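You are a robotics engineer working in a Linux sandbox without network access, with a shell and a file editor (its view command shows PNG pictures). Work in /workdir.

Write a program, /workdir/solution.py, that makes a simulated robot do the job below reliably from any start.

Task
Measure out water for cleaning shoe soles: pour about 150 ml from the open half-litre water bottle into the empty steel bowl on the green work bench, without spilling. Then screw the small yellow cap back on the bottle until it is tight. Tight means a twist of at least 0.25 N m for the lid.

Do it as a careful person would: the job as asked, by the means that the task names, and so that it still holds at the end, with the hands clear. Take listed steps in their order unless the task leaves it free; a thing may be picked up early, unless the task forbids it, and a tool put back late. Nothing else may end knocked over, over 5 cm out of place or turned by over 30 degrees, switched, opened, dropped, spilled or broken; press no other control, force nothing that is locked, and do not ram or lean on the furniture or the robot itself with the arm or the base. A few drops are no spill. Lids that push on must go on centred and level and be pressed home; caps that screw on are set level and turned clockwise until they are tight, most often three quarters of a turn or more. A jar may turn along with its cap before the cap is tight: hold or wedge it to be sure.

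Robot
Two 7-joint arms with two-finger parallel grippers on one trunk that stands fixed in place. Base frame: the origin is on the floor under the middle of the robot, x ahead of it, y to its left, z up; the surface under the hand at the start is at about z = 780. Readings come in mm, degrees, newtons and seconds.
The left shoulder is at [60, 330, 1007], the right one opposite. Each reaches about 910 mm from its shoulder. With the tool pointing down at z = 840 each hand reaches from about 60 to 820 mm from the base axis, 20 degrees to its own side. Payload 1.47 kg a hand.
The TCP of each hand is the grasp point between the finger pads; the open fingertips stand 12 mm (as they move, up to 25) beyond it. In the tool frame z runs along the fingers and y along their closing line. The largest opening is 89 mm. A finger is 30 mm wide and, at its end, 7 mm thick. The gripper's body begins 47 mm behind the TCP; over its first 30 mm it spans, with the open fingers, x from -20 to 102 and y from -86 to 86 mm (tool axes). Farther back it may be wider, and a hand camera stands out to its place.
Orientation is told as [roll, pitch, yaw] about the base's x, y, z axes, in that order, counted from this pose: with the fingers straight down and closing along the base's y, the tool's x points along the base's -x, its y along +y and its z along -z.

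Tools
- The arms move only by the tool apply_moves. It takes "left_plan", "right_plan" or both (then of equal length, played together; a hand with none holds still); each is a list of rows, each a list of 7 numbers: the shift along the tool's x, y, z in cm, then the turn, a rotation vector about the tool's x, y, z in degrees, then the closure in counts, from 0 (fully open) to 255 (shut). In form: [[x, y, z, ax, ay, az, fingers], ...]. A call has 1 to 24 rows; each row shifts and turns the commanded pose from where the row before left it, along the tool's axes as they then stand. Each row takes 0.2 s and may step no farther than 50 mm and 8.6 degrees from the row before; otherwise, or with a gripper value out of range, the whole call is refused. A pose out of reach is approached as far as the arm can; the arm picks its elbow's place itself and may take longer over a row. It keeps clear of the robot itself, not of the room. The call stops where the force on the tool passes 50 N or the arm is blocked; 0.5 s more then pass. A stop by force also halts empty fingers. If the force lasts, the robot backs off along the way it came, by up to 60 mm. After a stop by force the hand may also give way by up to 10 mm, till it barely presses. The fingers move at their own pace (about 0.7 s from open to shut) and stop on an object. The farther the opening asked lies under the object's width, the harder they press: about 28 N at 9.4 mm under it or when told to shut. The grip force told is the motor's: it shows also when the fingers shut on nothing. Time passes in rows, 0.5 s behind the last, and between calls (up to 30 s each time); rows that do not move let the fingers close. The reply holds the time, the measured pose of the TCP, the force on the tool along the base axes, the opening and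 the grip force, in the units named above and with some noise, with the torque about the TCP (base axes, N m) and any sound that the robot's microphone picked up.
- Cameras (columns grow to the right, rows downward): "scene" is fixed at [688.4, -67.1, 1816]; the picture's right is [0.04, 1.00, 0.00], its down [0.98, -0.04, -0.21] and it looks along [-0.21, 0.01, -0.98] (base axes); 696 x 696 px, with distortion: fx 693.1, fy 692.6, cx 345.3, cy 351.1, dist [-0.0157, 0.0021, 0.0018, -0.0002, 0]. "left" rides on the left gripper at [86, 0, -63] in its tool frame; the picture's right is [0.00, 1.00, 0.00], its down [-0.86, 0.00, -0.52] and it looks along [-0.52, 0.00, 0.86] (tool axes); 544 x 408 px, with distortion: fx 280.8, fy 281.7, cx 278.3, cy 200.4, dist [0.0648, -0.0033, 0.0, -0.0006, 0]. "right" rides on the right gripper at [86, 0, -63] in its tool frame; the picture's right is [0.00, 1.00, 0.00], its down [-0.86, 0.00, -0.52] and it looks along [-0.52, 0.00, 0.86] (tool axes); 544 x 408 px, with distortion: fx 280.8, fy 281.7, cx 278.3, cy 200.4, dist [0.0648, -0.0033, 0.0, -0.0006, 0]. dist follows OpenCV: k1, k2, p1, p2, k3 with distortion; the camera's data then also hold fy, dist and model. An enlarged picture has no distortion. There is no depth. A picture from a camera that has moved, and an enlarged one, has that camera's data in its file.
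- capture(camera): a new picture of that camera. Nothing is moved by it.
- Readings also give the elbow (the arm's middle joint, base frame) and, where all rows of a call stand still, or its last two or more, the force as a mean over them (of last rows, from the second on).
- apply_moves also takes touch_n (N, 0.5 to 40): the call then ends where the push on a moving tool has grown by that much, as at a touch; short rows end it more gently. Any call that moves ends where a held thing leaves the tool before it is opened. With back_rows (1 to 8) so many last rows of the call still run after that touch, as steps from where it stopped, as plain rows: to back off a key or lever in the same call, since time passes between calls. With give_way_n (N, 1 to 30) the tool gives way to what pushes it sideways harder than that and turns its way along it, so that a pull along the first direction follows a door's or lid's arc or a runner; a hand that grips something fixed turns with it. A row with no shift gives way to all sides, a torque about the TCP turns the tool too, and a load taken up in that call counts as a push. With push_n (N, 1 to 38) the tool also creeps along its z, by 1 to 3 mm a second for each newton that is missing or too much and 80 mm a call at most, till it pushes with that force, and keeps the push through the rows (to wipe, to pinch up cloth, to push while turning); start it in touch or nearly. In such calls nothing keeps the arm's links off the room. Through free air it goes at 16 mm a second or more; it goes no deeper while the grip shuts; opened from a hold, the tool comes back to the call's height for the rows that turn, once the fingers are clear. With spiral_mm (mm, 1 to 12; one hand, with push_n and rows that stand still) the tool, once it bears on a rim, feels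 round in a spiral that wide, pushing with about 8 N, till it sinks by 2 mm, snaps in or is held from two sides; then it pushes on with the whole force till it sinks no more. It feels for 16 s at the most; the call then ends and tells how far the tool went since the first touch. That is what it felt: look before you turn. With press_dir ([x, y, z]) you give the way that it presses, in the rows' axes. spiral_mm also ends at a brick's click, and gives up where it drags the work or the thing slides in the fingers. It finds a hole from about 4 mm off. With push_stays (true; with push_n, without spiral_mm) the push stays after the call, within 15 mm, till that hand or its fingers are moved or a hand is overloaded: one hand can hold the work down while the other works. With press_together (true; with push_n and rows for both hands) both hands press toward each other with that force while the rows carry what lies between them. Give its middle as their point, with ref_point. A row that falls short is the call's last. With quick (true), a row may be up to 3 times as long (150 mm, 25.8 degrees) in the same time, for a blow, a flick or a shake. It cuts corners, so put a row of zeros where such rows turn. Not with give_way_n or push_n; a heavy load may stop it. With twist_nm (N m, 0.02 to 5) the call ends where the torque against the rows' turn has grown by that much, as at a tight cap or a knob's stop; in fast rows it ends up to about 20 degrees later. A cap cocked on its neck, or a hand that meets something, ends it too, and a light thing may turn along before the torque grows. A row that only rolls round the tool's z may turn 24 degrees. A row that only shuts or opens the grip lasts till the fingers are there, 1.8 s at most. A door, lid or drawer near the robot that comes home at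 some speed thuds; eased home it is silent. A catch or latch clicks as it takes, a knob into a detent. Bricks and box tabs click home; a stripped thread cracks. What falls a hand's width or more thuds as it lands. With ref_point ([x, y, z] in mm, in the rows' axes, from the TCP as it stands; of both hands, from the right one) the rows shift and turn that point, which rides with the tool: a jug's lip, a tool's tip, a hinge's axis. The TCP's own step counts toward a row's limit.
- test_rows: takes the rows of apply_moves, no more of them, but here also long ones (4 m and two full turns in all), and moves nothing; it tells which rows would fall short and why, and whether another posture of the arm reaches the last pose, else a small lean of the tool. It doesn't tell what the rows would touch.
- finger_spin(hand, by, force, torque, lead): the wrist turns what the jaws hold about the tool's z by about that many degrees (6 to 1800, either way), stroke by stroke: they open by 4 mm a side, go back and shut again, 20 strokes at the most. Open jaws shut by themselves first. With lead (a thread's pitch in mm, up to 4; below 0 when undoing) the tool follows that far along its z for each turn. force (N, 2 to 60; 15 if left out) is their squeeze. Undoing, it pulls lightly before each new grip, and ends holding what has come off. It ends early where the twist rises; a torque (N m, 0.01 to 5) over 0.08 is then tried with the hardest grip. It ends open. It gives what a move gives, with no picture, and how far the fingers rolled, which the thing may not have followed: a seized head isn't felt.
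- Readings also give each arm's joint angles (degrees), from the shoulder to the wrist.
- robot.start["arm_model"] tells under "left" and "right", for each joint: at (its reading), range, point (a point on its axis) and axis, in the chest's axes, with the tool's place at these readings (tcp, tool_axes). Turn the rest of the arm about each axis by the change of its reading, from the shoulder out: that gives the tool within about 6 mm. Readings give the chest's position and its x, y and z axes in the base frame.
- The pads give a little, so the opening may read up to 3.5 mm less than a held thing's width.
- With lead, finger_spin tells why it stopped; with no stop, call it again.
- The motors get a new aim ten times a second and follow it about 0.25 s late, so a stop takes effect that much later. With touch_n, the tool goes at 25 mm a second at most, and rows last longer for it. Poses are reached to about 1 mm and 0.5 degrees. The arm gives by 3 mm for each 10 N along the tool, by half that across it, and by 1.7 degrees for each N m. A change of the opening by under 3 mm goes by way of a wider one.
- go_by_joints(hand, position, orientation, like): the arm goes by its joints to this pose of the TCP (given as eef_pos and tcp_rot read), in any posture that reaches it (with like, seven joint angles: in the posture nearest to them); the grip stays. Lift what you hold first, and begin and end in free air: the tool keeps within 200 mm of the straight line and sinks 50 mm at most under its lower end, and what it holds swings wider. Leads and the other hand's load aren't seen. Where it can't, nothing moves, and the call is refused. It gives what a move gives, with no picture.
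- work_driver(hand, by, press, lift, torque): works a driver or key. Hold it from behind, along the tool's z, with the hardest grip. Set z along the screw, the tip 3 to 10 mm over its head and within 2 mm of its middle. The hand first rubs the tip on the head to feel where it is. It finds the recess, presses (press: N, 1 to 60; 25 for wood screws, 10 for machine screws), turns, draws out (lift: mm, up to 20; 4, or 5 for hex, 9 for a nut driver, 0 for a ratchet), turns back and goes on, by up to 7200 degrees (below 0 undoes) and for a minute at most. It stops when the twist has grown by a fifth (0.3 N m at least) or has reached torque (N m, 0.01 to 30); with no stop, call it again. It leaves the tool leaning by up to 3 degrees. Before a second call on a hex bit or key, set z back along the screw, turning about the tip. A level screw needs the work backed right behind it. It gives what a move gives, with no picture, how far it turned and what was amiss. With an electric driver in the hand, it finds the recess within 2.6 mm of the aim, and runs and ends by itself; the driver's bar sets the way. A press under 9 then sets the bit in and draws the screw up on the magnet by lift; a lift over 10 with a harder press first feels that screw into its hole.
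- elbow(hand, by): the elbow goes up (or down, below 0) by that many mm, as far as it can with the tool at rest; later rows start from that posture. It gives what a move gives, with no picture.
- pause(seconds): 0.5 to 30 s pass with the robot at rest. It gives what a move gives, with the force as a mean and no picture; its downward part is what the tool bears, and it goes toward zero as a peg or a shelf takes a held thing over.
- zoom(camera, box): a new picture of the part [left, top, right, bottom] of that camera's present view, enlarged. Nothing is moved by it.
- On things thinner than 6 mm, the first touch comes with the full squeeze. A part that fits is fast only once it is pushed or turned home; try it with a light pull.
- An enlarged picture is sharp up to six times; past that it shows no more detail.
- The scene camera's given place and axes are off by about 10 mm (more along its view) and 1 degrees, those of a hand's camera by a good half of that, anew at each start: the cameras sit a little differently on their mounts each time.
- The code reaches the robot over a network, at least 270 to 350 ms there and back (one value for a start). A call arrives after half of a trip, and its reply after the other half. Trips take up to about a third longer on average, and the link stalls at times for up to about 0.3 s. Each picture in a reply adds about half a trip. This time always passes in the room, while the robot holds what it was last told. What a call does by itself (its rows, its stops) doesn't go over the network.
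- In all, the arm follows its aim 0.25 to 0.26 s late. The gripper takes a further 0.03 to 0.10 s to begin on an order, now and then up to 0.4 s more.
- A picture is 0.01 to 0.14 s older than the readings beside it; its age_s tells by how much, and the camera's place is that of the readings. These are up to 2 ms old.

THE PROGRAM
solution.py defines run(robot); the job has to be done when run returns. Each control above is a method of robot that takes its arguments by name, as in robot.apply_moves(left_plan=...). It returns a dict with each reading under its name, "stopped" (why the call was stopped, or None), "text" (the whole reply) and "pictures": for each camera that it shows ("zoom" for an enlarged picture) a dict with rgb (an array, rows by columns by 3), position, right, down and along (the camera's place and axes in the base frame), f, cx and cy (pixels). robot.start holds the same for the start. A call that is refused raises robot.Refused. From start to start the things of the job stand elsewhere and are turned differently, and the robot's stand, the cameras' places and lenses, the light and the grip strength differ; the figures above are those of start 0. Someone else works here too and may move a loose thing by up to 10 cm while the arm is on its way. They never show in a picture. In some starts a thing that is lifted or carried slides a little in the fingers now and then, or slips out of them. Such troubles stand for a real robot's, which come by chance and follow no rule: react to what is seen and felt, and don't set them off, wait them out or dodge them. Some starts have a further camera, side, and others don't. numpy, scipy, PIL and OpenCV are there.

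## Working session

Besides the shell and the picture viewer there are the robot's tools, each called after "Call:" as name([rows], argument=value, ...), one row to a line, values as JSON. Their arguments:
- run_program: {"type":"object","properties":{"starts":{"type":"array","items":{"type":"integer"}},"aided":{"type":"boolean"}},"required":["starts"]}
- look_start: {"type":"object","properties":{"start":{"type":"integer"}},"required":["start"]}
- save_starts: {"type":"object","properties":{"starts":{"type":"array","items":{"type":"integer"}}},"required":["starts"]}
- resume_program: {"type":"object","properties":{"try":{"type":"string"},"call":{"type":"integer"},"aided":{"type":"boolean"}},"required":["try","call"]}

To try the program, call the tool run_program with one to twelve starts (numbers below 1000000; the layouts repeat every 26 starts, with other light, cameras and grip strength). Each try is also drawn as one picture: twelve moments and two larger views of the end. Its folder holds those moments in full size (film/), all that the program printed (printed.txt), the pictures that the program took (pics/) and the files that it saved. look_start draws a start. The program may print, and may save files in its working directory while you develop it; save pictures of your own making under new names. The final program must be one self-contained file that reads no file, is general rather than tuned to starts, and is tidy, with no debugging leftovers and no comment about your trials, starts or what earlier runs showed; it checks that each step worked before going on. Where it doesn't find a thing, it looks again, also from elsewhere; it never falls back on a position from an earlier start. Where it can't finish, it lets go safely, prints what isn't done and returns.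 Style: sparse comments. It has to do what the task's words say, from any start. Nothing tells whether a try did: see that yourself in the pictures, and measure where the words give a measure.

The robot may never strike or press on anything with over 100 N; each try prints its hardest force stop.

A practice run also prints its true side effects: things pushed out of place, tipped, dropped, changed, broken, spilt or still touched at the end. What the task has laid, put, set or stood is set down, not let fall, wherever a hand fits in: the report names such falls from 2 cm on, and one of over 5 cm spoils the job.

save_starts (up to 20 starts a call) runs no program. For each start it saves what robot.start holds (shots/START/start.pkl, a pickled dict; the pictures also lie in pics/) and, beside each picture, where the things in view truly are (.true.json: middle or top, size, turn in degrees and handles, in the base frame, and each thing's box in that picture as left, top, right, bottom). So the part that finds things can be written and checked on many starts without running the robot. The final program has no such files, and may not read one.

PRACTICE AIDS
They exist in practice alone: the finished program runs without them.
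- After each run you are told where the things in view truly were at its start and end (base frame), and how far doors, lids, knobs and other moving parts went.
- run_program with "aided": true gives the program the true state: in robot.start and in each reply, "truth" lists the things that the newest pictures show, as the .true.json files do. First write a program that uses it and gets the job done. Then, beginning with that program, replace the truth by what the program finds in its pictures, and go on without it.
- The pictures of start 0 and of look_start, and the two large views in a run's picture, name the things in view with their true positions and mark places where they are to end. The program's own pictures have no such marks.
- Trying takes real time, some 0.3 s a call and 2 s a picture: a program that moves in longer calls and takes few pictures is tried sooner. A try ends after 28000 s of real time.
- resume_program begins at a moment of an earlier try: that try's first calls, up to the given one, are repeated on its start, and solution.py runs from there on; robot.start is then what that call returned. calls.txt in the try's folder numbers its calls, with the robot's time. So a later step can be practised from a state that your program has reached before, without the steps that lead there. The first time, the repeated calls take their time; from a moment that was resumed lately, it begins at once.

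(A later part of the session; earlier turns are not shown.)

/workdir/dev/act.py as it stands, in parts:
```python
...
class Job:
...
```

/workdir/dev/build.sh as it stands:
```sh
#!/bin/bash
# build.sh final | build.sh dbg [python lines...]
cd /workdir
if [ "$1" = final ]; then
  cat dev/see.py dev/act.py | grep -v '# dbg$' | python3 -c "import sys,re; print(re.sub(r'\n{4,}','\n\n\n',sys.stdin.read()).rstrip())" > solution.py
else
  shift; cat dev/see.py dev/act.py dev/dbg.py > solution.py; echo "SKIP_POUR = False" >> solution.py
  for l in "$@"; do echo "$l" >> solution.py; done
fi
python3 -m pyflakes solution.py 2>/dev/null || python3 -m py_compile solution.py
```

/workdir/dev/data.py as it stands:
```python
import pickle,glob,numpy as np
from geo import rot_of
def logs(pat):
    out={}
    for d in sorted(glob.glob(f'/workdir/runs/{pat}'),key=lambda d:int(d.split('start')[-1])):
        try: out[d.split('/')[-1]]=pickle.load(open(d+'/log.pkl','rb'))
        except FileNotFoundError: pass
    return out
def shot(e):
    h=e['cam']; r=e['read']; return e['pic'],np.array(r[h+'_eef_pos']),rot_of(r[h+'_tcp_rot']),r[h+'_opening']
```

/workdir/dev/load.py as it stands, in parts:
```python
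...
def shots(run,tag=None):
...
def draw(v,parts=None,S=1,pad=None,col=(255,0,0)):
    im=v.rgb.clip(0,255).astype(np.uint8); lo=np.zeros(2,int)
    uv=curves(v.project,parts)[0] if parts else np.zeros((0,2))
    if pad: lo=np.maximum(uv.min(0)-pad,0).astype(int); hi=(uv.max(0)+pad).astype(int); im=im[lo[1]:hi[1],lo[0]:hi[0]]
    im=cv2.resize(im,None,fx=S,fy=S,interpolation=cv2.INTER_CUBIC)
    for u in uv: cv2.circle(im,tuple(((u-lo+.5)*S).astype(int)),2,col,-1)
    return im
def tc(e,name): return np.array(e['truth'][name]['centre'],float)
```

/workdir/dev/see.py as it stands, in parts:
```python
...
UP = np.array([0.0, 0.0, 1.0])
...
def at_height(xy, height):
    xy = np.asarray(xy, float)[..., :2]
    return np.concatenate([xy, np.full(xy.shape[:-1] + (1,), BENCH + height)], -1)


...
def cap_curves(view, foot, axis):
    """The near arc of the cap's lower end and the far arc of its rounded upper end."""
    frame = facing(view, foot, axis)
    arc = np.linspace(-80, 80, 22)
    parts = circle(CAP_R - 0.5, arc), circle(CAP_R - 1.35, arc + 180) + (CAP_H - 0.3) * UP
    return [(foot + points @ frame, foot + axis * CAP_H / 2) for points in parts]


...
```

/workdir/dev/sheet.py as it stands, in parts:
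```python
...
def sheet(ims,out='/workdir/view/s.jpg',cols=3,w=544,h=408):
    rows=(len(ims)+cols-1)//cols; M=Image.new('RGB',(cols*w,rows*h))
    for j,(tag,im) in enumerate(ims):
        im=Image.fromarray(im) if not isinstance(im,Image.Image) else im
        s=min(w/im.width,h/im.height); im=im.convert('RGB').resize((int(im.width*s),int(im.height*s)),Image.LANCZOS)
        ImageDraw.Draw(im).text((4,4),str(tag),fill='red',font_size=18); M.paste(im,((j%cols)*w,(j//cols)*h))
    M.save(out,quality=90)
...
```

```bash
        if cost.min() >= 1e4:
            raise Trouble("there is no free place for the bottle")
        return cheapest(cost)

    def route(self, hand, start, end, headings):
        """The halfway point of a short way that needs the least lift, and that lift."""
        detours = patch(*np.eye(3)[:2], 200, 20)[:, :2]
        corners = (start + end) / 2 + detours
        ways = np.concatenate([np.linspace(start, corners, 20), np.linspace(corners, end, 20)])
        lifts = self.lift_needed(ways, np.linspace(*headings, 40)[:, None]).max(0)
        barred = (norm(detours) > 0) & ~(self.handy(hand, corners) & (look_up(self.bench.margin, corners) > 45))
        best = np.argmin(12 * lifts + norm(corners - start) + norm(corners - end) + 0.1 * norm(detours) + 1e4 * barred)
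        return corners[best], lifts[best]

    # The bottle

    def grasp_heading(self, hand):
        """A heading from which the hand can take the bottle by its side, or None."""
        middle, blocked = at_height(self.bottle, GRASP_H), self.heights(38)
        back = np.arange(0, 121, 15.0)

        def cost(heading):
            camera = self.bottle - (93 + 0.9 * back[:, None]) * circle(1, heading)[:2]
            return 10 * max(0, (look_up(blocked, camera) - 24 - 0.42 * back).max()) + abs(heading - headings[0])

        headings = self.heading_at(hand, self.bottle) + np.array([0, -10, 10, -20, 20, -35, 35, -50, 50])
        for heading in sorted(headings, key=cost):
            axes = aim(heading, GRASP_PITCH)
            if hand.reaches((middle - 200 * axes[:, 2], axes), (middle + 4 * axes[:, 2], axes)):
                return heading

    def close_in(self, hand, heading, distances):
        """Goes in on the standing bottle, looking at each distance, and grips it; False if it isn't there."""
        axes = aim(heading, GRASP_PITCH)
        for back in distances:
            hand.go(at_height(self.bottle, GRASP_H) - back * axes[:, 2], axes, mm=min(40, 10 + back / 4))
            view = hand.look()
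            view.clear[:] = 1
            seen = locate([view], bottle_curves, any_edges, self.bottle, 12 + back / 8, 0.55)
            note("close_in", back, err(seen, "water bottle"))  # dbg
            if seen is None:
                return False
            shift, self.bottle = norm(seen - self.bottle), seen
        if shift > 1.5:
            hand.go(at_height(self.bottle, GRASP_H) - 2 * axes[:, 2], axes, mm=5)
        hand.grip(SHUT)
        if abs(hand.opening - 2 * SQUEEZE * BOTTLE_R) > 5:
            hand.grip(OPEN)
            return False
        hand.hold(hand.opening, (at_height(self.bottle, GRASP_H), yawed(heading)))
        self.label, self.firm = Label(view, at_height(self.bottle, 0)), True
        return True

    def take_bottle(self, hand):
        for _ in range(5):
            if hand is self.right:
                hand.by_joints([600, -330, 1120], aim(-15, 30), [0, -10, 0, 125, -85, 10, -90])
                self.watching = False
            heading = self.grasp_heading(hand)
            if heading is None and hand is self.right:
                raise Trouble("the bottle is out of reach")
            if heading is None:
                self.fetch_bottle()
            elif self.close_in(hand, heading, (200, 110, 55, 2)):
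                return
            else:
                self.leave_bottle(hand)
            self.bottle = self.search(find_bottle, "bottle", self.bottle)
        raise Trouble("the bottle can't be gripped")

    def retake_bottle(self):
        self.leave_bottle(self.left)
        self.bottle = self.search(find_bottle, "bottle", self.bottle)
        self.take_bottle(self.left)

    def fetch_bottle(self):
        """The right hand brings the bottle within the left one's reach."""
        if self.right.width:
            self.put_cap_down()
        try:
            self.take_bottle(self.right)
            far = ramp(norm(GRID - self.left.shoulder), 780, 850)
            self.stand_bottle(self.right, self.free_spot(self.right, 200 * far))
        except Slipped as slip:
            print(slip)
        self.leave_bottle(self.right)

    def leave_bottle(self, hand):
        """Stands the bottle if it is held, lets go and draws the hand back."""
        if hand.width and self.off_bench(hand):
            try:
                self.set_upright(hand)
                self.stand_bottle(hand, self.free_spot(hand, 0))
            except Trouble:
                if hand.width:
                    self.set_down(hand)
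        hand.grip(OPEN)
        place, axes = hand.measured
        if place[2] < BENCH + OVER_BOTTLE:
            hand.try_go(place - circle(90, azimuth(axes[:, 2])) + 125 * UP, mm=25)
            hand.try_go(at_height(hand.measured[0], 300))
        if hand is self.left:
            if self.watching:
                self.right.try_go(LOOKOUT)
            hand.go([400, 250, 1150], aim(0, 66))

    def see_bottle(self, hand):
        """Measures how the bottle sits in the hand, and notes whether that is still a good hold."""
        view = hand.look()
        seen = hand.see_load(view, gripped_bottle_curves, label_edges, GRASP_H, np.arange(-9, 25, 1.5),
                             np.arange(-44, 12, 2), np.arange(-36, 37, 4), 0.55, self.label.likeness(view))
        ahead, _, up, tilt = hand.slide()
        self.firm = seen and abs(ahead) < 11 and abs(up) < MOST_SLIDE and tilt < 15
        note("see_bottle", self.firm, np.array(hand.slide()), err3(hand.pose()[0] + 9.5 * hand.pose()[1][:, 2], "water bottle"), tilt_of(hand.pose()[1]), (truth("water bottle") or [0])[-1])  # dbg

    def lift(self, hand, height):
        """Brings the bottle's middle to this height, and again if it slides down in the fingers."""
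        for _ in range(4):
            hand.go([*hand.pose()[0][:2], height], mm=8)
            self.see_bottle(hand)
            if hand.pose()[0][2] > height - 4:
                return
        raise Trouble("the bottle keeps sliding down")

    def move_bottle(self, hand, place, axes):
        """Moves the lifted bottle, stopping to lift it again where it slides down onto the bench."""
        for _ in range(5):
            arrived = hand.try_go(place, axes, degrees=5, touch_n=3.5)
            self.see_bottle(hand)
            if hand.pose()[0][2] < place[2] - 4:
                self.lift(hand, place[2])
            elif arrived:
                return
        raise Trouble("the bottle can't be brought where it should be")

    def carry(self, hand, place, heading, go_on=None):
        """Takes the bottle to a place, upright and low over the bench; False if go_on() halts it on the way."""
        start, axes = hand.pose()
        first = azimuth(axes[:, 0])
        corner, lift = self.route(hand, start[:2], place, (first, heading))
        height = BENCH + GRASP_H + CLEARANCE + lift
        note("carry", start, place, lift + CLEARANCE, corner - (start[:2] + place) / 2)  # dbg
        for goal, heading in ((corner, (first + heading) / 2), (place, heading)):
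            if hand.pose()[0][2] < height - 4:
                self.lift(hand, height)
            if not self.firm and self.can_stand(self.bottle, azimuth(hand.pose()[1][:, 0])):
                self.set_down(hand)
                self.grip_anew(hand)
                self.lift(hand, height)
            self.move_bottle(hand, np.r_[goal, height], yawed(heading))
            self.bottle = goal
            if go_on and not go_on():
                return False
        return True

    @staticmethod
    def off_bench(hand):
        return hand.pose()[0][2] > BENCH + GRASP_H + 5

    def set_down(self, hand):
        place, axes = hand.pose()
        hand.try_go(at_height(place, GRASP_H + 9), yawed(azimuth(axes[:, 0])), degrees=3, touch_n=3.5)
        if not (hand.lower(15, 2.5) or hand.lower(16, 2.5)):
            print("The bench wasn't felt under the bottle.")
        self.bottle = hand.pose()[0][:2]
        note("set_down", hand.pose()[0][2] - BENCH - GRASP_H, err(self.bottle, "water bottle"))  # dbg

    def stand_bottle(self, hand, place):
        self.carry(hand, place, self.heading_at(hand, place))
        self.set_down(hand)

    def grip_anew(self, hand):
        """Lets the set-down bottle stand by itself and takes it again, square in the fingers."""
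        heading = azimuth(hand.pose()[1][:, 0])
        hand.grip(OPEN)
        if not self.close_in(hand, heading, (4,)):
            raise Slipped("The bottle isn't between the fingers.")

    # Pouring

    @staticmethod
    def tipped(tip, heading, tilt):
        return turn(tilt * circle(1, tip + 90)) @ yawed(heading)

    def can_pour(self, middle, tip, heading):
        return self.left.reaches(*[(middle, self.tipped(tip, heading, tilt)) for tilt in (0, 30, 60, 90)])

    def pouring_stance(self):
        """Where to hold the bottle's middle beside the bowl, the way to tip it and the hand's heading."""
        way = azimuth(self.bowl - self.left.shoulder)
        stances = []
        for tip in way + np.array([120, 110, 100, 90, 80, 65, 50]):
            for across in (90, 78, 65, 50):
                for short in (25, 5, 45):
                    place = self.bowl - (circle(np.sqrt(140 ** 2 - short ** 2), tip) + circle(short, tip - 90))[:2]
                    cost = abs(tip - min(way + 105, 95)) + 2 * (90 - across) + abs(short - 25)
                    stances.append((place, tip, tip - across, cost))
        places, tips, headings, costs = (np.array(column) for column in zip(*stances))
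        lifts = np.maximum(*(self.lift_needed(places - circle(back, tips)[:, :2], headings) for back in (0, 50)))
        costs += 3 * lifts + 30 * ramp(look_up(self.bench.margin, places), 50, 20)
        for i in np.argsort(costs):
            stance = at_height(places[i], GRASP_H + CLEARANCE + lifts[i]), tips[i], headings[i]
            if self.can_pour(*stance):
                note("stance", *stance, costs[i], costs.min())  # dbg
                return stance
        raise Trouble("the bowl is out of reach")

    def bowl_stays(self):
        view = self.watch(self.bowl, self.station_near(self.bowl))
        seen = locate([view], bowl_curves, pale_edges, self.bowl, 24, 0.6)
        note("bowl", err(seen, "steel water bowl"), err(self.bowl, "steel water bowl"))  # dbg
        return seen is not None and norm(seen - self.bowl) < 14

    def weigh_bottle(self, seconds):
        """The weight of the upright bottle, taken again if it has slid down meanwhile."""
        hand = self.left
        for _ in range(3):
            height = hand.pose()[0][2]
            weight = hand.weigh(seconds)
            self.see_bottle(hand)
            if hand.pose()[0][2] > height - 5:
                note("weight", weight)  # dbg
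                return weight
            self.lift(hand, height)
        raise Trouble("the bottle keeps sliding down")

    def pour_from(self, middle, tip, heading):
        """Tips the bottle step by step, weighing what has left it, as long as the bowl and the hold stay good."""
        hand = self.left
        surplus = (self.full_weight - FLOW_WEIGHT) / N_PER_ML
        dry_tilt = FLOW_TILT + (self.poured - surplus) / ML_PER_DEGREE - 8
        for tilt in (dry_tilt / 2, dry_tilt):
            self.move_bottle(hand, middle, self.tipped(tip, heading, tilt))
        for _ in range(8):
            missing = WANTED_ML - self.poured
            if missing < 7 or not self.firm or not self.bowl_stays():
                break
            tilt = FLOW_TILT + (self.poured + (1.0 if missing < 25 else 0.65) * missing - surplus) / ML_PER_DEGREE
            hand.go(middle, self.tipped(tip, heading, min(tilt, 95)), degrees=0.9)
            hand.weigh(4)
            weighed = (self.full_weight - hand.weigh(10)) / N_PER_ML
            self.see_bottle(hand)
            by_tilt = ML_PER_DEGREE * (tilt_of(hand.pose()[1]) - FLOW_TILT)
            surplus += 0.7 * (weighed - by_tilt - surplus)
            self.poured = max(self.poured, by_tilt + surplus)
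            note("pour", tilt, by_tilt, weighed, self.poured)  # dbg
        self.set_upright(hand)

    def set_upright(self, hand):
        middle, axes = hand.pose()
        tilt, hinge = tilt_of(axes), np.cross(UP, axes[:, 2])
        if tilt > 15:
            hand.go(middle, turn(-15 * hinge / norm(hinge)) @ axes, degrees=2.5)
            self.move_bottle(hand, middle, turn(-tilt * hinge / norm(hinge)) @ axes)

    def pour(self):
        hand = self.left
        for _ in range(10):
            try:
                if not hand.width:
                    self.retake_bottle()
                middle, tip, heading = stance = self.pouring_stance()
                if not self.carry(hand, middle[:2], heading, self.bowl_stays):
                    self.bowl = self.search(find_bowl, "bowl", self.bowl)
                    continue
                if not self.firm or not self.can_pour(*stance):
                    self.stand_bottle(hand, self.free_spot(hand, 0))
                    self.grip_anew(hand)
                    continue
                if SKIP_POUR: self.move_bottle(hand, middle, self.tipped(tip, heading, 60)); self.bowl_stays(); self.set_upright(hand); return  # dbg
                if self.full_weight is None:
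                    self.full_weight = self.weigh_bottle(20)
                    if self.full_weight < 2.5:
                        raise Trouble("the bottle holds too little water")
                self.pour_from(*stance)
                if self.poured > WANTED_ML - 7:
                    self.poured = (self.full_weight - self.weigh_bottle(15)) / N_PER_ML
                    if self.poured > WANTED_ML - 18:
                        print(f"Poured {self.poured:.0f} ml by weight.")
                        return
            except Slipped as slip:
                print(slip)
        raise Trouble("the water can't be measured out")

    # Taking the cap

    def point_down(self):
        if self.watching:
            self.right.try_go(self.right.pose((LOOKOUT, self.right.measured[1]))[0])
        self.right.by_joints([500, -400, 1130], aim(-9, 90, 180), [-9, -5, 0, 96, 0, 89, 0])
        self.watching = False

    def raise_right(self, height=OVER_BOTTLE):
        place = self.right.pose()[0]
        if place[2] < BENCH + height - 5:
            self.right.try_go(at_height(place, height), mm=25)

    def crowded(self, bottle):
        """Whether the left hand, holding the bottle there, is in the right one's way to the cap."""
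        left = circle(1, self.heading_at(self.left, bottle))[..., :2]
        way = self.cap - self.right.shoulder
        right = [self.cap - back * way / norm(way) for back in np.linspace(0, max(100, norm(way) - 620), 3)]
        return np.min([norm(bottle - back * left - point) for back in range(0, 301, 75) for point in right], 0) < 215

    @staticmethod
    def cap_grasp(foot, heading, lean):
        """The tool pose that takes a level cap with the fingertips just above its lower edge."""
        axes = aim(heading, 90 - lean, 180)
        place = foot - axes @ [-lean / 4, 0, FINGER_REACH]
        place[2] = foot[2] + 2.5 + FINGER_REACH * np.cos(np.radians(lean)) + 15 * np.sin(np.radians(abs(lean)))
        return place, axes

    def clash(self, tools):
        """How deep the hand would reach into other things at each of these tool poses."""
        tops = np.maximum(self.heights(12), BOTTLE_H * (norm(GRID - self.bottle) < BOTTLE_R + 25))
        points = np.array([place + HAND_OUTLINE @ axes.T for place, axes in tools])
        return np.maximum((look_up(tops, points) * (norm(points[..., :2] - self.cap) > 30) + BENCH - points[..., 2]).max(1), 0)

    def way_to_cap(self):
        """Heading and lean of the best grasp that the right hand can reach."""
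        way = azimuth(self.cap - self.right.shoulder)
        ways = np.array([(yaw, lean) for yaw in (0, -40, 40, -80, 80) for lean in (0, 6, 12, 18, 24, 30, 45, 60)])
        tools = [self.cap_grasp(at_height(self.cap, 0), way + yaw, lean) for yaw, lean in ways]
        clashes = self.clash(tools)
        for i in np.argsort(abs(ways - [0, FLIPPING_LEAN * self.upturned]) @ [0.2, 1] + 5 * clashes):
            place, axes = tools[i]
            if clashes[i] < CLUTTER_H and self.right.reaches((place + OVER_BOTTLE * UP, axes), (place + circle(6, way), axes)):
                return way + ways[i, 0], ways[i, 1]
        raise Trouble("the cap is out of reach")

    def take_cap(self, heading, lean):
        """Goes down on the cap, looking on the way, and grips it; False if it doesn't lie as expected."""
        hand, expected = self.right, (self.cap, self.upturned)
        hand.closure = AJAR
        for height in (OVER_BOTTLE, 110, 35, 0):
            place, axes = self.cap_grasp(at_height(self.cap, 0), heading, lean)
            hand.go(place + height * UP, axes, mm=min(40, 8 + height / 3))
            if height == OVER_BOTTLE:
                continue
            view = hand.look()
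            seen = find_cap([view], norm(GRID - self.cap) < 130)
            note("cap", height, heading, lean, err(seen, "lid"), seen is not None and shows_hollow(view, seen), truth("lid"))  # dbg
            if seen is None:
                return False
            shift, self.cap = norm(seen - self.cap), seen
            if height == 110:
                self.upturned = shows_hollow(view, seen)
            if norm(seen - expected[0]) > 25 or self.upturned != expected[1]:
                return False
        if shift > 1.2:
            hand.go(*self.cap_grasp(at_height(self.cap, 0), heading, lean), mm=5)
        return self.grip_cap(at_height(self.cap, 0), heading)

    def grip_cap(self, place, heading):
        hand = self.right
        hand.grip(SHUT)
        if abs(hand.opening - 2 * CAP_R + 1) > 3:
            hand.grip(AJAR)
            return False
        hand.hold(hand.opening, (place, yawed(heading)))
        hand.go(place + 15 * UP, mm=8)
        return True

    def bring_cap_in(self, yaws, leans):
        """Takes the held cap over a roomy place near the arm, where the hand can lean so; gives its heading there."""
        hand = self.right
        if self.watching:
            self.point_down()
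        self.raise_right()
        reach = norm(GRID - hand.shoulder)
        cost = 0.2 * norm(GRID - self.cap) + 300 * ramp(reach, 600, 760) + 1e3 * (reach < 420)
        cost += 300 * ramp(self.bench.margin, 110, 40) + 300 * ramp(norm(GRID - self.bottle), 300, 120)
        cost += 100 * (self.heights(130) > 0) + 1e3 * (self.heights(50) > 0)
        for _ in range(4):
            spot = cheapest(cost)
            for heading in azimuth(spot - hand.shoulder) + yaws:
                tools = [self.cap_grasp(at_height(spot, 0), heading, lean) for lean in leans]
                over = at_height(spot, OVER_BOTTLE), yawed(heading)
                if not self.clash(tools).any() and hand.reaches(over, *map(hand.pose, tools)):
                    hand.go(*over, mm=25)
                    self.cap = spot
                    return heading
            cost += 1e3 * (norm(GRID - spot) < 80)
        raise Trouble("there is no room for the cap")

    def lay_cap(self, height, axes=None):
        """Sets the cap down by touch, from a little over this height, and loosens the fingers."""
        hand = self.right
        hand.go(at_height(self.cap, height + 25), axes, mm=25, degrees=5)
        hand.go(at_height(self.cap, height + 6), mm=8)
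        hand.lower(12, 2.5)
        hand.grip(ROUND_CAP)

    def put_cap_down(self):
        self.bring_cap_in(np.array([0, -40, 40]), [tilt_of(self.right.load[1].T @ FINGERS_DOWN)])
        self.lay_cap(0)
        self.raise_right()

    def flip_cap(self):
        """Stands the held, upturned cap on its side, grips it anew and lays it over on its open end."""
        hand = self.right
        heading = self.bring_cap_in(np.array([90, 60, -90, -60, 30, 0]), [FLIPPING_LEAN, 15, FLIPPING_LEAN - 90])
        place, axes = hand.pose()
        hand.hold(hand.width, (place + CAP_H / 2 * UP, axes))
        hand.go(at_height(self.cap, CAP_R + 25), mm=25)
        self.lay_cap(CAP_R, yawed(heading) @ turn([0, 90, 0]))
        note("on side", hand.measured[0], hand.look() and truth("lid"))  # dbg
        middle, axes = at_height(self.cap, CAP_R), aim(heading, 45, 180)
        hand.go(middle - axes @ [1, 0, FINGER_REACH - 3.5], axes, mm=8, degrees=5)
        note("swung", hand.measured[0], hand.look() and truth("lid"))  # dbg
        if self.grip_cap(middle, heading):
            self.lay_cap(10, yawed(heading) @ turn([0, 75, 0]))
            self.upturned = False
        note("flipped", hand.measured[0], hand.look() and truth("lid"))  # dbg
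        self.raise_right()

    def get_cap(self):
        """Picks the cap up, ready for the neck; or, where it lies upturned or far off, first puts that right."""
        self.point_down()
        heading, lean = self.way_to_cap()
        astray = self.upturned or lean > SEATING_LEAN
        if astray:
            self.leave_bottle(self.left)
        if not self.take_cap(heading, lean):
            return False
        if self.upturned and lean == FLIPPING_LEAN:
            self.flip_cap()
        elif astray:
            self.put_cap_down()
        return not astray

    # Capping

    def see_cap(self, height):
        """Measures how the cap sits in the fingers, and gives the enlarged view of it and the neck below."""
        view, steps = self.right.look_at_fingertips(height / 2), np.linspace(-9, 9, 29)
        seen = self.right.see_load(view, cap_curves, yellow_edges, 0, steps, steps, np.arange(-24, 25, 3), 0.15)
        note("see_cap", seen, np.array(self.right.slide()), err3(self.right.pose()[0] + 6.5 * UP, "lid"))  # dbg
        return view

    def seat_cap(self):
        """Sets the held cap level on the neck; tells whether it went down over the lip."""
        hand, neck = self.right, self.bottle
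        heading = azimuth(neck - hand.shoulder)
        for height, aside in ((24, 10), (6, 0)):
            hand.go(at_height(neck - circle(aside, heading)[:2], BOTTLE_H + height), yawed(heading), mm=25)
            seen = locate([self.see_cap(height)], collar_curves, yellow_edges, neck, 6 + aside / 2, 0.5)
            note("neck", err(seen, "water bottle"), self.bottle - neck)  # dbg
            neck = neck if seen is None else seen
        neck = neck + (SEAT_ERROR.pop(0) if SEAT_ERROR else 0)  # dbg
        hand.go(at_height(neck, BOTTLE_H + 3), yawed(heading), mm=4, degrees=2)
        touched = hand.lower(15, 3.0)
        note("seat", touched, self.cap_depth(), truth("lid"))  # dbg
        if touched and self.cap_depth() < SEATED - 2:
            hand.feel_in(6, 4)
            note("spiral", self.cap_depth(), truth("lid"), truth("water bottle"), extra(hand.reply))  # dbg
        return touched and abs(self.cap_depth() - SEATED) < 2.5

'''+s[s.index('    def cap_depth('):s.index('    def cap_bottle(')]+'''    def cap_bottle(self):
        near, far = CAPPING_REACH
        reach = norm(GRID - self.right.shoulder)
        awkward = (reach < near) | (reach > far)
        strain = 40 * ramp(reach, far - 60, far)
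        for _ in range(10):
            try:
                if not self.right.width:
                    self.cap = self.search(find_cap, "cap", self.cap)
                if not self.left.width:
                    self.retake_bottle()
                if not self.right.width:
                    if self.off_bench(self.left) or self.crowded(self.bottle):
                        spot = self.free_spot(self.left, strain + 400 * awkward + 1e4 * self.crowded(GRID))
                        self.stand_bottle(self.left, spot)
                        self.grip_anew(self.left)
                    if not self.get_cap():
                        self.raise_right()
                        continue
                    self.raise_right()
                    EXPERIMENT(self)  # dbg
                if self.watching:
                    self.point_down()
                if look_up(awkward, self.bottle):
                    spot = self.free_spot(self.left, strain + 1e4 * awkward)
                    self.right.go(at_height(spot - circle(45, azimuth(spot - self.right.shoulder))[:2], BOTTLE_H + 85))
                    self.stand_bottle(self.left, spot)
                    self.grip_anew(self.left)
                if self.seat_cap():
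                    if self.tighten():
                        print("The cap is screwed down tight.")
                        return
                    self.undo_cap()
            except Slipped as slip:
                print(slip)
            self.raise_right()
        raise Trouble("the cap won't go on")

    # The whole job

    def clear_right(self):
        if (self.right.width or 0) > 3 * CAP_R:
            self.leave_bottle(self.right)
        self.raise_right(BOTTLE_H + 85)
        if not self.right.width:
            self.point_down()

    def clear_left(self):
        self.leave_bottle(self.left)
        if self.right.width:
            self.put_cap_down()

    def let_go(self):
        for step in (self.clear_right, self.clear_left):
            try:
                step()
            except (Trouble, self.robot.Refused) as trouble:
                print(f"While letting go: {trouble}.")

    def run(self):
        self.survey()
        self.take_bottle(self.left)
        self.pour()
        self.to_do.pop(0)
        self.cap_bottle()
        self.to_do.pop(0)


'''+s[s.index('def run(robot)'):])
E
python3 - <<'E'
import sys; sys.path.insert(0,'/workdir/dev')
from ed import *
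sub(ACT,'raise Slipped(f"the {self.name} hand lost its hold")','raise Slipped(f"the {self.name} hand lost its hold")')
sub(ACT,'''raise Slipped("The bottle isn't between the fingers.")''','''raise Slipped("the bottle isn't between the fingers")''')
sub(DBG,'def EXPERIMENT(job, foot): pass','def EXPERIMENT(job): pass')
sub('/workdir/dev/sum.py',"""            if w[2]=='False': out.append('unseen')
            elif np.linalg.norm(nums[3:6])>12: out.append(f'slid{np.linalg.norm(nums[3:6]):.0f}@{w[0]}')""","""            s=np.array(nums[:4])
            if np.linalg.norm(s-last)>7 and np.linalg.norm(s)>7: out.append(f'slid{s[0]:.0f},{s[2]:.0f},{s[3]:.0f}@{w[0]}')
            if w[2]=='False': out.append('loose')
            if np.linalg.norm(nums[4:7])>6 and np.linalg.norm(nums[4:7])<200: out.append(f'ERR{np.linalg.norm(nums[4:7]):.0f}@{w[0]}')
            last=s""")
sub('/workdir/dev/sum.py',"out=[]; n=","out=[]; last=0; n=")
sub('/workdir/dev/sum.py',"elif k=='full': out.append(f'full{nums[0]}')","elif k=='weight': out.append(f'w{nums[0]}')\n        elif k=='flipped': out.append('flip')\n        elif k=='search' and w[2]!='cap': out.append('find'+w[2])")
E
sed -i "s/ | sed 's\/^          self.pour()\/        self.pour()\/'//" dev/build.sh; cat dev/build.sh | sed -n 5p; dev/build.sh dbg "SKIP_POUR = True"; grep -n "def watch" -A2 solution.py | head -3; python3 - <<'E'
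import sys; sys.path.insert(0,'/workdir')
from solution import *
for lean in (0,18,60):
    p,a=Job.cap_grasp(np.array([600.,0,780]),30,lean); load=a.T@yawed(30)
    print(lean,tilt_of(load.T@FINGERS_DOWN),p,(p+HAND_OUTLINE@a.T)[:,2].min()-780, (p+HAND_OUTLINE@a.T)[:12,2]-780)
p,a=Job.cap_grasp(np.array([600.,0,780]),30,-30); print((p+HAND_OUTLINE@a.T)[:12,2]-780)
E
```

```text
  cat dev/see.py dev/act.py | grep -v '# dbg$' | python3 -c "import sys,re; print(re.sub(r'\n{4,}','\n\n\n',sys.stdin.read()).rstrip())" > solution.py
728:    def watch(self, target, station=LOOKOUT):
729-        """The right camera's view of a place from high up, without what the left arm and its load cover."""
730-        hand = self.right
0 0.0 [600.   0. 807.] 5.0 [  5.   5.  37.  74.  74.  74. 107. 127. 127. 197. 274. 327.]
18 17.999999999999986 [597.1  -1.6 810.4] 4.87764129073787 [  4.9  14.1  39.9  69.   81.3 106.7 138.  112.6 138.5 178.2 228.3 278.7]
60 59.999999999999986 [588.1  -6.9 807.7] 3.7499999999998863 [  3.7  29.7  32.7  33.9  68.6 139.6 156.1  41.4 114.1  73.8  47.3  73.8]
[ 19.7   4.7  39.9  81.9  61.9  20.9  49.5 138.8  96.8 200.9 305.1 351. ]
```

Call:
run_program(starts=[52,53,57,58,59,62], aided=true)

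```text
start 52: the program ran to its end; ended at 215 s after 104 calls; force stops 0; side effects: none; picture: runs/017_start52/film.png
truly, at the start (base frame, mm): water bottle middle [715.0, -131.0, 886.0], turned 179.0 degrees; steel water bowl middle [362.0, 180.0, 813.0], turned 24.0 degrees; right small cupboard door middle [824.0, -19.0, 1002.0], turned to 0.0 degrees (shut 0.0, open 112.0); lid middle [420.0, -180.0, 786.0], turned -90.0 degrees; left small cupboard door middle [824.0, 259.0, 1002.0], turned to 0.0 degrees (shut 0.0, open 112.0)
truly, at the end (base frame, mm): water bottle middle [501.0, 26.0, 886.0], turned 171.0 degrees; steel water bowl middle [362.0, 180.0, 813.0], turned 24.0 degrees; lid middle [501.0, 26.0, 990.0], turned 16.0 degrees; sole brush middle [646.0, -280.0, 797.0], turned -70.0 degrees
truly, parts that move: right small cupboard door turns from 0 (shut) to 112 (open) degrees: 0 at the start, 0 to 0 on the way, 0 at the end; left small cupboard door turns from 0 (shut) to 112 (open) degrees: 0 at the start, 0 to 0 on the way, 0 at the end; right bench drawer slides from 0 (shut) to 330 (open) mm: 0 at the start, 0 to 0 on the way, 0 at the end
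The cap is screwed down tight.

start 53: the program ran to its end; ended at 201 s after 90 calls; force stops 0; side effects: none; picture: runs/017_start53/film.png
truly, at the start (base frame, mm): water bottle middle [747.0, -64.0, 886.0], turned -141.0 degrees; steel water bowl middle [882.0, 200.0, 813.0], turned -45.0 degrees
truly, at the end (base frame, mm): water bottle middle [619.0, -151.0, 886.0], turned -152.0 degrees; steel water bowl middle [882.0, 200.0, 813.0], turned -45.0 degrees; lid middle [619.0, -151.0, 990.0], turned -1.0 degrees
truly, parts that move: right bench drawer slides from 0 (shut) to 330 (open) mm: 0 at the start, 0 to 0 on the way, 0 at the end; right small cupboard door turns from 0 (shut) to 112 (open) degrees: 0 at the start, 0 to 0 on the way, 0 at the end; left small cupboard door turns from 0 (shut) to 112 (open) degrees: 0 at the start, 0 to 0 on the way, 0 at the end; middle bench drawer slides from 0 (shut) to 330 (open) mm: 0 at the start, 0 to 0 on the way, 0 at the end
The cap is screwed down tight.

start 57: the program ran to its end; ended at 221 s after 107 calls; force stops 0; side effects: none; picture: runs/017_start57/film.png
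truly, at the start (base frame, mm): water bottle middle [901.0, 124.0, 886.0], turned -45.0 degrees; steel water bowl middle [790.0, 297.0, 813.0], turned 99.0 degrees
truly, at the end (base frame, mm): water bottle middle [624.0, -19.0, 886.0], turned -67.0 degrees; steel water bowl middle [790.0, 297.0, 813.0], turned 99.0 degrees; lid middle [624.0, -19.0, 990.0], turned 17.0 degrees
truly, parts that move: left small cupboard door turns from 0 (shut) to 112 (open) degrees: 0 at the start, 0 to 0 on the way, 0 at the end; middle bench drawer slides from 0 (shut) to 330 (open) mm: 0 at the start, 0 to 0 on the way, 0 at the end; right bench drawer slides from 0 (shut) to 330 (open) mm: 0 at the start, 0 to 0 on the way, 0 at the end; right small cupboard door turns from 0 (shut) to 112 (open) degrees: 0 at the start, 0 to 0 on the way, 0 at the end
The cap is screwed down tight.

start 58: the program ran to its end; ended at 193 s after 82 calls; force stops 0; side effects: none; picture: runs/017_start58/film.png
truly, at the start (base frame, mm): water bottle middle [626.0, -310.0, 886.0], turned -110.0 degrees; steel water bowl middle [643.0, 136.0, 813.0], turned 169.0 degrees
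truly, at the end (base frame, mm): water bottle middle [591.0, 18.0, 886.0], turned -96.0 degrees; steel water bowl middle [643.0, 136.0, 813.0], turned 169.0 degrees; lid middle [591.0, 18.0, 990.0], turned 21.0 degrees
truly, parts that move: right bench drawer slides from 0 (shut) to 330 (open) mm: 0 at the start, 0 to 0 on the way, 0 at the end; right small cupboard door turns from 0 (shut) to 112 (open) degrees: 0 at the start, 0 to 0 on the way, 0 at the end
The cap is screwed down tight.

start 59: the program ran to its end; ended at 173 s after 78 calls; force stops 0; side effects: none; picture: runs/017_start59/film.png
truly, at the start (base frame, mm): water bottle middle [818.0, -110.0, 886.0], turned -38.0 degrees; steel water bowl middle [735.0, 160.0, 813.0], turned -136.0 degrees
truly, at the end (base frame, mm): water bottle middle [621.0, -18.0, 886.0], turned -38.0 degrees; steel water bowl middle [735.0, 160.0, 813.0], turned -136.0 degrees; lid middle [621.0, -18.0, 990.0], turned 19.0 degrees
truly, parts that move: right bench drawer slides from 0 (shut) to 330 (open) mm: 0 at the start, 0 to 0 on the way, 0 at the end; right small cupboard door turns from 0 (shut) to 112 (open) degrees: 0 at the start, 0 to 0 on the way, 0 at the end; left small cupboard door turns from 0 (shut) to 112 (open) degrees: 0 at the start, 0 to 0 on the way, 0 at the end; middle bench drawer slides from 0 (shut) to 330 (open) mm: 0 at the start, 0 to 0 on the way, 0 at the end
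The cap is screwed down tight.

start 62: the program ran to its end; ended at 232 s after 109 calls; force stops 0; side effects: none; picture: runs/017_start62/film.png
truly, at the start (base frame, mm): water bottle middle [786.0, 237.0, 886.0], turned -29.0 degrees; steel water bowl middle [689.0, 498.0, 813.0], turned -129.0 degrees
truly, at the end (base frame, mm): water bottle middle [680.0, -137.0, 886.0], turned -73.0 degrees; steel water bowl middle [689.0, 498.0, 813.0], turned -129.0 degrees; lid middle [680.0, -137.0, 990.0], turned 3.0 degrees
truly, parts that move: middle bench drawer slides from 0 (shut) to 330 (open) mm: 0 at the start, 0 to 0 on the way, 0 at the end; right bench drawer slides from 0 (shut) to 330 (open) mm: 0 at the start, 0 to 0 on the way, 0 at the end; left small cupboard door turns from 0 (shut) to 112 (open) degrees: 0 at the start, 0 to 0 on the way, 0 at the end; right small cupboard door turns from 0 (shut) to 112 (open) degrees: 0 at the start, 0 to 0 on the way, 0 at the end
The cap is screwed down tight.
```

```bash
cd /workdir; python3 dev/sum.py '017_*'; grep -h "bowl" runs/017_start{52,57,62}/dbg.txt | cut -c1-90; grep -h "off\|search\|cap " runs/017_start{57,62}/dbg.txt | cut -c1-170
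```

```text
52 L0 cal0.79 cal0.78 st(h110,x78) c13 c13 seat6.5 spin256/0.4 spin2/0.4 gap0.77
53 L1 st(h110,x90) c13 c13 c13 seat6.6 spin265/0.4 spin1/0.4 gap0.65
57 L5 st(h110,x90) c13 slid1,-14,0@36 c13 st(h110,x90) c13 c13 seat6.9 spin265/0.4 spin2/0.4 gap0.68
58 L6 st(h110,x90) c13 c13 seat7.1 spin266/0.4 spin2/0.4 gap0.47
59 L7 st(h110,x90) c13 c13 seat6.5 spin265/0.4 spin2/0.4 gap0.5
62 L10 st(h110,x90) c13 slid2,-14,0@29 c13 c13 slid-6,-12,8@128 seat1.2 spiral7.3 spin266/0.4 spin2/0.4 gap0.77 OFFr@219
67 bowl [-0.3  4. ] [-4.5 -0.8] [0.82]
78 bowl [-0.   4.2] [-4.5 -0.8] [0.89]
86 bowl [-0.1  4.1] [-4.5 -0.8] [0.89]
47 bowl [1.5 3.5] [-5.4 -2.6] [1.0]
51 bowl [0.5 3.6] [-5.4 -2.6] [1.0]
78 bowl [0.5 3.5] [-5.4 -2.6] [0.98]
82 bowl [0.5 3.7] [-5.4 -2.6] [0.98]
89 bowl [0.6 3.7] [-5.4 -2.6] [1.0]
43 bowl [-0.8  1.5] [0.4 1.4] [0.96]
48 bowl [-1.1  1. ] [0.4 1.4] [1.0]
54 bowl [-0.7  1.1] [0.4 1.4] [1.0]
103 search cap [ 670.6 -225.2] [0.6 4.8] [0.7]
140 cap 110 9.74 0 [ 0.9 -0.1] False ([670.0, -230.0, 786.0], [780.0, 793.0], -90.0, 0) [1.0]
142 cap 35 9.74 0 [ 0.7 -0.1] False ([670.0, -230.0, 786.0], [780.0, 793.0], -90.0, 0) [0.95]
145 cap 0 9.74 0 [0.3 0.1] False ([670.0, -230.0, 786.0], [780.0, 793.0], -90.0, 0) [0.95]
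156 see_cap True [-0.3 -0.3  2.8  0.4] [ 0.2  0.2 -0.8] [0.95]
158 see_cap True [-0.3 -0.3  2.8  0.2] [-0.7 -0.2 -0.9] [0.95]
193 off right [-0.9 -0.  -3.2] {'stopped': 'the twist at the wrist rose to the torque asked for', 'fingers rolled': 265.0, 'strokes': 4} 
207 off right [-0.8  1.2  0.3] {'stopped': 'the twist at the wrist rose to the torque asked for', 'fingers rolled': 2.0, 'strokes': 2} 
73 search cap [ 721.7 -130.3] [ 1.7 -0.3] [0.73]
103 cap 110 16.8 12 [ 0.4 -0.3] False ([720.0, -130.0, 786.0], [780.0, 793.0], -90.0, 0) [0.8]
106 cap 35 16.8 12 [0.1 0.2] False ([720.0, -130.0, 786.0], [780.0, 793.0], -90.0, 0) [0.91]
109 cap 0 16.8 12 [0.1 0.4] False ([720.0, -130.0, 786.0], [780.0, 793.0], -90.0, 0) [1.0]
164 see_cap True [-0.2 -0.  -0.3  0.6] [ 0.   0.2 -0.5] [0.95]
166 see_cap True [-0.4  0.   0.   0.2] [ 0.1  0.7 -0.6] [0.95]
173 off right [-0.5  0.  -6.1] {'stopped': 'stopped in row 2 (right hand): it sank and bears again, or is held from two sides; the commanded pose is now t', 'the right to
202 off right [-0.9  0.3 -2.5] {'stopped': 'the twist at the wrist rose to the torque asked for', 'fingers rolled': 266.0, 'strokes': 4} 
216 off right [-0.7 -0.1  0.1] {'stopped': 'the twist at the wrist rose to the torque asked for', 'fingers rolled': 2.0, 'strokes': 2} 
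219 off right [-3.9 -0.9 -5.9] {'right hand out of reach, approached as f': 'row 5 (row 5: the arm is stretched; short by 8.0 mm and 0.0 degrees)'} 
```

```bash
cd /workdir; grep -h "neck\|seat" runs/017_start*/dbg.txt | cut -c1-150; cat >> dev/dbg.py <<'E'
def FLIP_TEST():
    global shows_hollow
    real, flip, done = shows_hollow, Job.flip_cap, []
    shows_hollow = lambda v, c: real(v, c) or not done
    Job.flip_cap = lambda self: (flip(self), done.append(1))
    Job.pour = lambda self: None
E
dev/build.sh dbg "FLIP_TEST()"
```

```text
151 neck [0.7 0.1] [0. 0.] [0.91]
153 neck [ 0.4 -0.3] [-1.2  0.9] [0.77]
158 seat True 6.5 ([501.0, 24.0, 993.0], [986.0, 1000.0], -73.0, 0) 
136 neck [ 1.1 -0.4] [0. 0.] [0.86]
138 neck [ 1.  -0.2] [-0.9  1.1] [0.82]
145 seat True 6.57 ([620.0, -152.0, 993.0], [987.0, 1000.0], -91.0, 0) 
156 neck [0.6 0.6] [0. 0.] [0.95]
158 neck [0.4 0.1] [-2.1  0.4] [0.84]
164 seat True 6.93 ([624.0, -19.0, 993.0], [986.0, 1000.0], -72.0, 0) 
128 neck [-0.2 -1.1] [0. 0.] [0.93]
130 neck [-0.1 -0.8] [-2.3  2.4] [0.8]
136 seat True 7.07 ([592.0, 18.0, 993.0], [986.0, 1000.0], -69.0, 0) 
108 neck [ 0.3 -0.8] [0. 0.] [0.93]
110 neck [ 0.1 -0.9] [-1.2  1.2] [0.91]
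116 seat True 6.54 ([621.0, -18.0, 993.0], [986.0, 1000.0], -71.0, 0) 
164 neck [ 0.1 -0.3] [0. 0.] [0.75]
166 neck [ 0.6 -0.1] [-0.2  1. ] [0.73]
170 seat True 1.19 ([681.0, -137.0, 999.0], [992.0, 1006.0], -87.0, 1) 
```

Call:
run_program(starts=[57,63,52], aided=true)

```text
start 57: the program ran to its end; ended at 500 s after 286 calls; force stops 0; side effects: none; picture: runs/018_start57/film.png
truly, at the start (base frame, mm): water bottle middle [901.0, 124.0, 886.0], turned -45.0 degrees; steel water bowl middle [790.0, 297.0, 813.0], turned 99.0 degrees
truly, at the end (base frame, mm): water bottle middle [904.0, 130.0, 886.0], turned -47.0 degrees; steel water bowl middle [790.0, 297.0, 813.0], turned 99.0 degrees; lid middle [670.0, -230.0, 786.0], turned -90.0 degrees
truly, parts that move: left small cupboard door turns from 0 (shut) to 112 (open) degrees: 0 at the start, 0 to 0 on the way, 0 at the end; middle bench drawer slides from 0 (shut) to 330 (open) mm: 0 at the start, 0 to 0 on the way, 0 at the end; right bench drawer slides from 0 (shut) to 330 (open) mm: 0 at the start, 0 to 0 on the way, 0 at the end; right small cupboard door turns from 0 (shut) to 112 (open) degrees: 0 at the start, 0 to 0 on the way, 0 at the end
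Not done: screwing the cap on, because the cap won't go on.

start 63: the program ran to its end; ended at 509 s after 308 calls; force stops 0; side effects: none; picture: runs/018_start63/film.png
truly, at the start (base frame, mm): water bottle middle [809.0, -50.0, 886.0], turned -109.0 degrees; steel water bowl middle [726.0, 232.0, 813.0], turned 120.0 degrees
truly, at the end (base frame, mm): water bottle middle [822.0, -12.0, 886.0], turned -105.0 degrees; steel water bowl middle [726.0, 232.0, 813.0], turned 120.0 degrees
truly, parts that move: right bench drawer slides from 0 (shut) to 330 (open) mm: 0 at the start, 0 to 0 on the way, 0 at the end; right small cupboard door turns from 0 (shut) to 112 (open) degrees: 0 at the start, 0 to 0 on the way, 0 at the end; left small cupboard door turns from 0 (shut) to 112 (open) degrees: 0 at the start, 0 to 0 on the way, 0 at the end; middle bench drawer slides from 0 (shut) to 330 (open) mm: 0 at the start, 0 to 0 on the way, 0 at the end
Not done: screwing the cap on, because the cap won't go on.

start 52: the program ran to its end; ended at 131 s after 68 calls; force stops 0; side effects: none; picture: runs/018_start52/film.png
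truly, at the start (base frame, mm): water bottle middle [715.0, -131.0, 886.0], turned 179.0 degrees; steel water bowl middle [362.0, 180.0, 813.0], turned 24.0 degrees; right small cupboard door middle [824.0, -19.0, 1002.0], turned to 0.0 degrees (shut 0.0, open 112.0); lid middle [420.0, -180.0, 786.0], turned -90.0 degrees; left small cupboard door middle [824.0, 259.0, 1002.0], turned to 0.0 degrees (shut 0.0, open 112.0)
truly, at the end (base frame, mm): water bottle middle [555.0, -7.0, 886.0], turned 175.0 degrees; steel water bowl middle [362.0, 180.0, 813.0], turned 24.0 degrees; sole brush middle [646.0, -280.0, 797.0], turned -70.0 degrees; lid middle [420.0, -180.0, 786.0], turned -90.0 degrees; left small cupboard door middle [824.0, 259.0, 1002.0], turned to 0.0 degrees (shut 0.0, open 112.0)
truly, parts that move: right small cupboard door turns from 0 (shut) to 112 (open) degrees: 0 at the start, 0 to 0 on the way, 0 at the end; left small cupboard door turns from 0 (shut) to 112 (open) degrees: 0 at the start, 0 to 0 on the way, 0 at the end
Not done: screwing the cap on, because the right arm can't get where it should.
```

```bash
cd /workdir; for n in 57 63 52; do grep -v "close_in\|mount\|survey" runs/018_start$n/dbg.txt | cut -c1-210 | head -14; echo; done
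```

```text
36 search cap [ 675.2 -230. ] [ 5.2 -0. ] [0.57, 0.57, 0.75]
45 cap 110 9.23 0 [ 1.  -0.3] True ([670.0, -230.0, 786.0], [780.0, 793.0], -90.0, 0) [0.98]
58 search cap [ 669.9 -225.9] [-0.1  4.1] [0.68, 0.68, 0.68, 0.68, 0.84]
79 cap 110 9.69 60 None False ([670.0, -230.0, 786.0], [780.0, 793.0], -90.0, 0) [0.57]
88 search cap [ 674.3 -230. ] [ 4.3 -0. ] [0.75]
94 search bottle [902.3 129. ] [1.3 5. ] [0.81]
129 cap 110 9.24 60 None False ([670.0, -230.0, 786.0], [780.0, 793.0], -90.0, 0) [0.61]
138 search cap [ 674.9 -229.9] [4.9 0.1] [0.75]
145 search bottle [902.7 129.2] [0.7 4.2] [0.84]
180 cap 110 9.25 60 None False ([670.0, -230.0, 786.0], [780.0, 793.0], -90.0, 0) [0.61]
191 search cap [ 670.2 -226. ] [0.2 4. ] [0.68, 0.68, 0.95]
198 search bottle [903.5 130.3] [1.5 4.3] [0.8]
233 cap 110 9.67 60 None False ([670.0, -230.0, 786.0], [780.0, 793.0], -90.0, 0) [0.61]
242 search cap [ 674.5 -230.5] [ 4.5 -0.5] [0.73]

29 search cap [ 770.8 -221.9] [0.8 8.1] [0.7]
29 carry [808.6 -49.6 877. ] [818. -12.] 13.0 [0. 0.] 
31 see_bottle True [ 0.1  0.2 -0.3  0.1] [-1.   0.3 -0.5] 0.0 0 [0.78]
34 see_bottle True [ 0.3  0.2 -0.4  0.2] [-1.4  0.3  0.1] 0.0 0 [0.78]
38 see_bottle True [ 0.3  0.2 -0.4  0.2] [-1.3  0.6 -0.5] 0.0 0 [0.76]
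45 set_down -0.26 [-0.6  0.7] 
59 off right [-4.  -2.  -0.9] {'right hand out of reach, approached as f': 'row 13 (row 13: the arm is stretched; short by 5.0 mm and 0.0 degrees)'} 
61 cap 110 8.65 12 [1.4 0.1] True ([770.0, -230.0, 786.0], [780.0, 793.0], -90.0, 0) [0.84]
68 search cap [ 770.7 -222.6] [0.7 7.4] [0.7]
88 cap 110 8.6 60 None False ([770.0, -230.0, 786.0], [780.0, 793.0], -90.0, 0) [0.64]
100 search cap [ 769.9 -222.6] [-0.1  7.4] [0.68, 0.68, 0.77]
106 search bottle [819.   -7.7] [-1.   5.3] [0.79]
141 cap 110 8.6 60 None False ([770.0, -230.0, 786.0], [780.0, 793.0], -90.0, 0) [0.61]
152 search cap [ 769.1 -222.4] [-0.9  7.6] [0.66, 0.66, 0.75]

49 search cap [ 427.7 -181.4] [ 7.7 -1.4] [0.93]
49 carry [ 714.3 -130.4  877. ] [550.  -4.] 13.0 [0. 0.] 
51 see_bottle True [ 1.2 -0.1 -1.   1.8] [ 0.5  0.3 -0.6] 1.8 0 [0.69]
58 see_bottle True [-2.4 -0.3 -1.8  0.5] [-2.4  1.6 -0.5] 1.06 2 [0.79]
64 see_bottle True [-2.4 -0.3 -1.8  0.5] [-2.5  1.6 -0.5] 0.38 1 [0.77]
71 set_down -0.37 [-2.8  1.2] 
86 cap 110 22.01 0 [1.6 0.1] True ([420.0, -180.0, 786.0], [780.0, 793.0], -90.0, 0) [0.95]
95 search cap [ 425.1 -182.3] [ 5.1 -2.3] [0.98]
116 cap 110 22.02 60 [ 1.9 -0.5] True ([420.0, -180.0, 786.0], [780.0, 793.0], -90.0, 0) [0.86]
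119 cap 35 22.02 60 [ 1.3 -0. ] True ([420.0, -180.0, 786.0], [780.0, 793.0], -90.0, 0) [0.8]
121 off right [-0.3 -0.7 19.6] {'right hand out of reach, approached as f': "row 4 (row 4: the arm would meet the robot's body; short by 5.0 mm and 0.0 degrees)"} 
123 off right [-0.1 -0.7  7.4] {} 
124 off right [   0.2    0.8 -258.1] {'right hand out of reach, approached as f': "row 2 (row 2: the arm would meet the robot's body; short by 6.0 mm and 0.0 degrees)"} 
```

```bash
cd /workdir; cat > /tmp/a.py <<'E'
import sys; sys.path.insert(0,'/workdir/dev')
from load import *; from sheet import sheet
out=[]
for r,i in (('018_start57',1),('018_start63',1),('018_start52',2)):
    e=shots(r,'take_cap')[i]; v=e['v']; print(e['q'])
    out.append((r,v.rgb.clip(0,255).astype(np.uint8))); out.append((r,draw(v,cap_curves(v,at_height(tc(e,'lid'),0),UP),6,16)))
sheet(out[::2]+out[1::2],cols=3,w=480,h=340)
E
python3 /tmp/a.py
```

```text
[5.3, 20.9, 5.0, 137.1, 1.6, -38.2, -2.9]
[13.4, 33.5, -7.0, 114.1, -5.7, -27.5, 8.0]
[-31.2, -28.0, 66.7, 168.2, 173.2, 35.2, -147.2]
```

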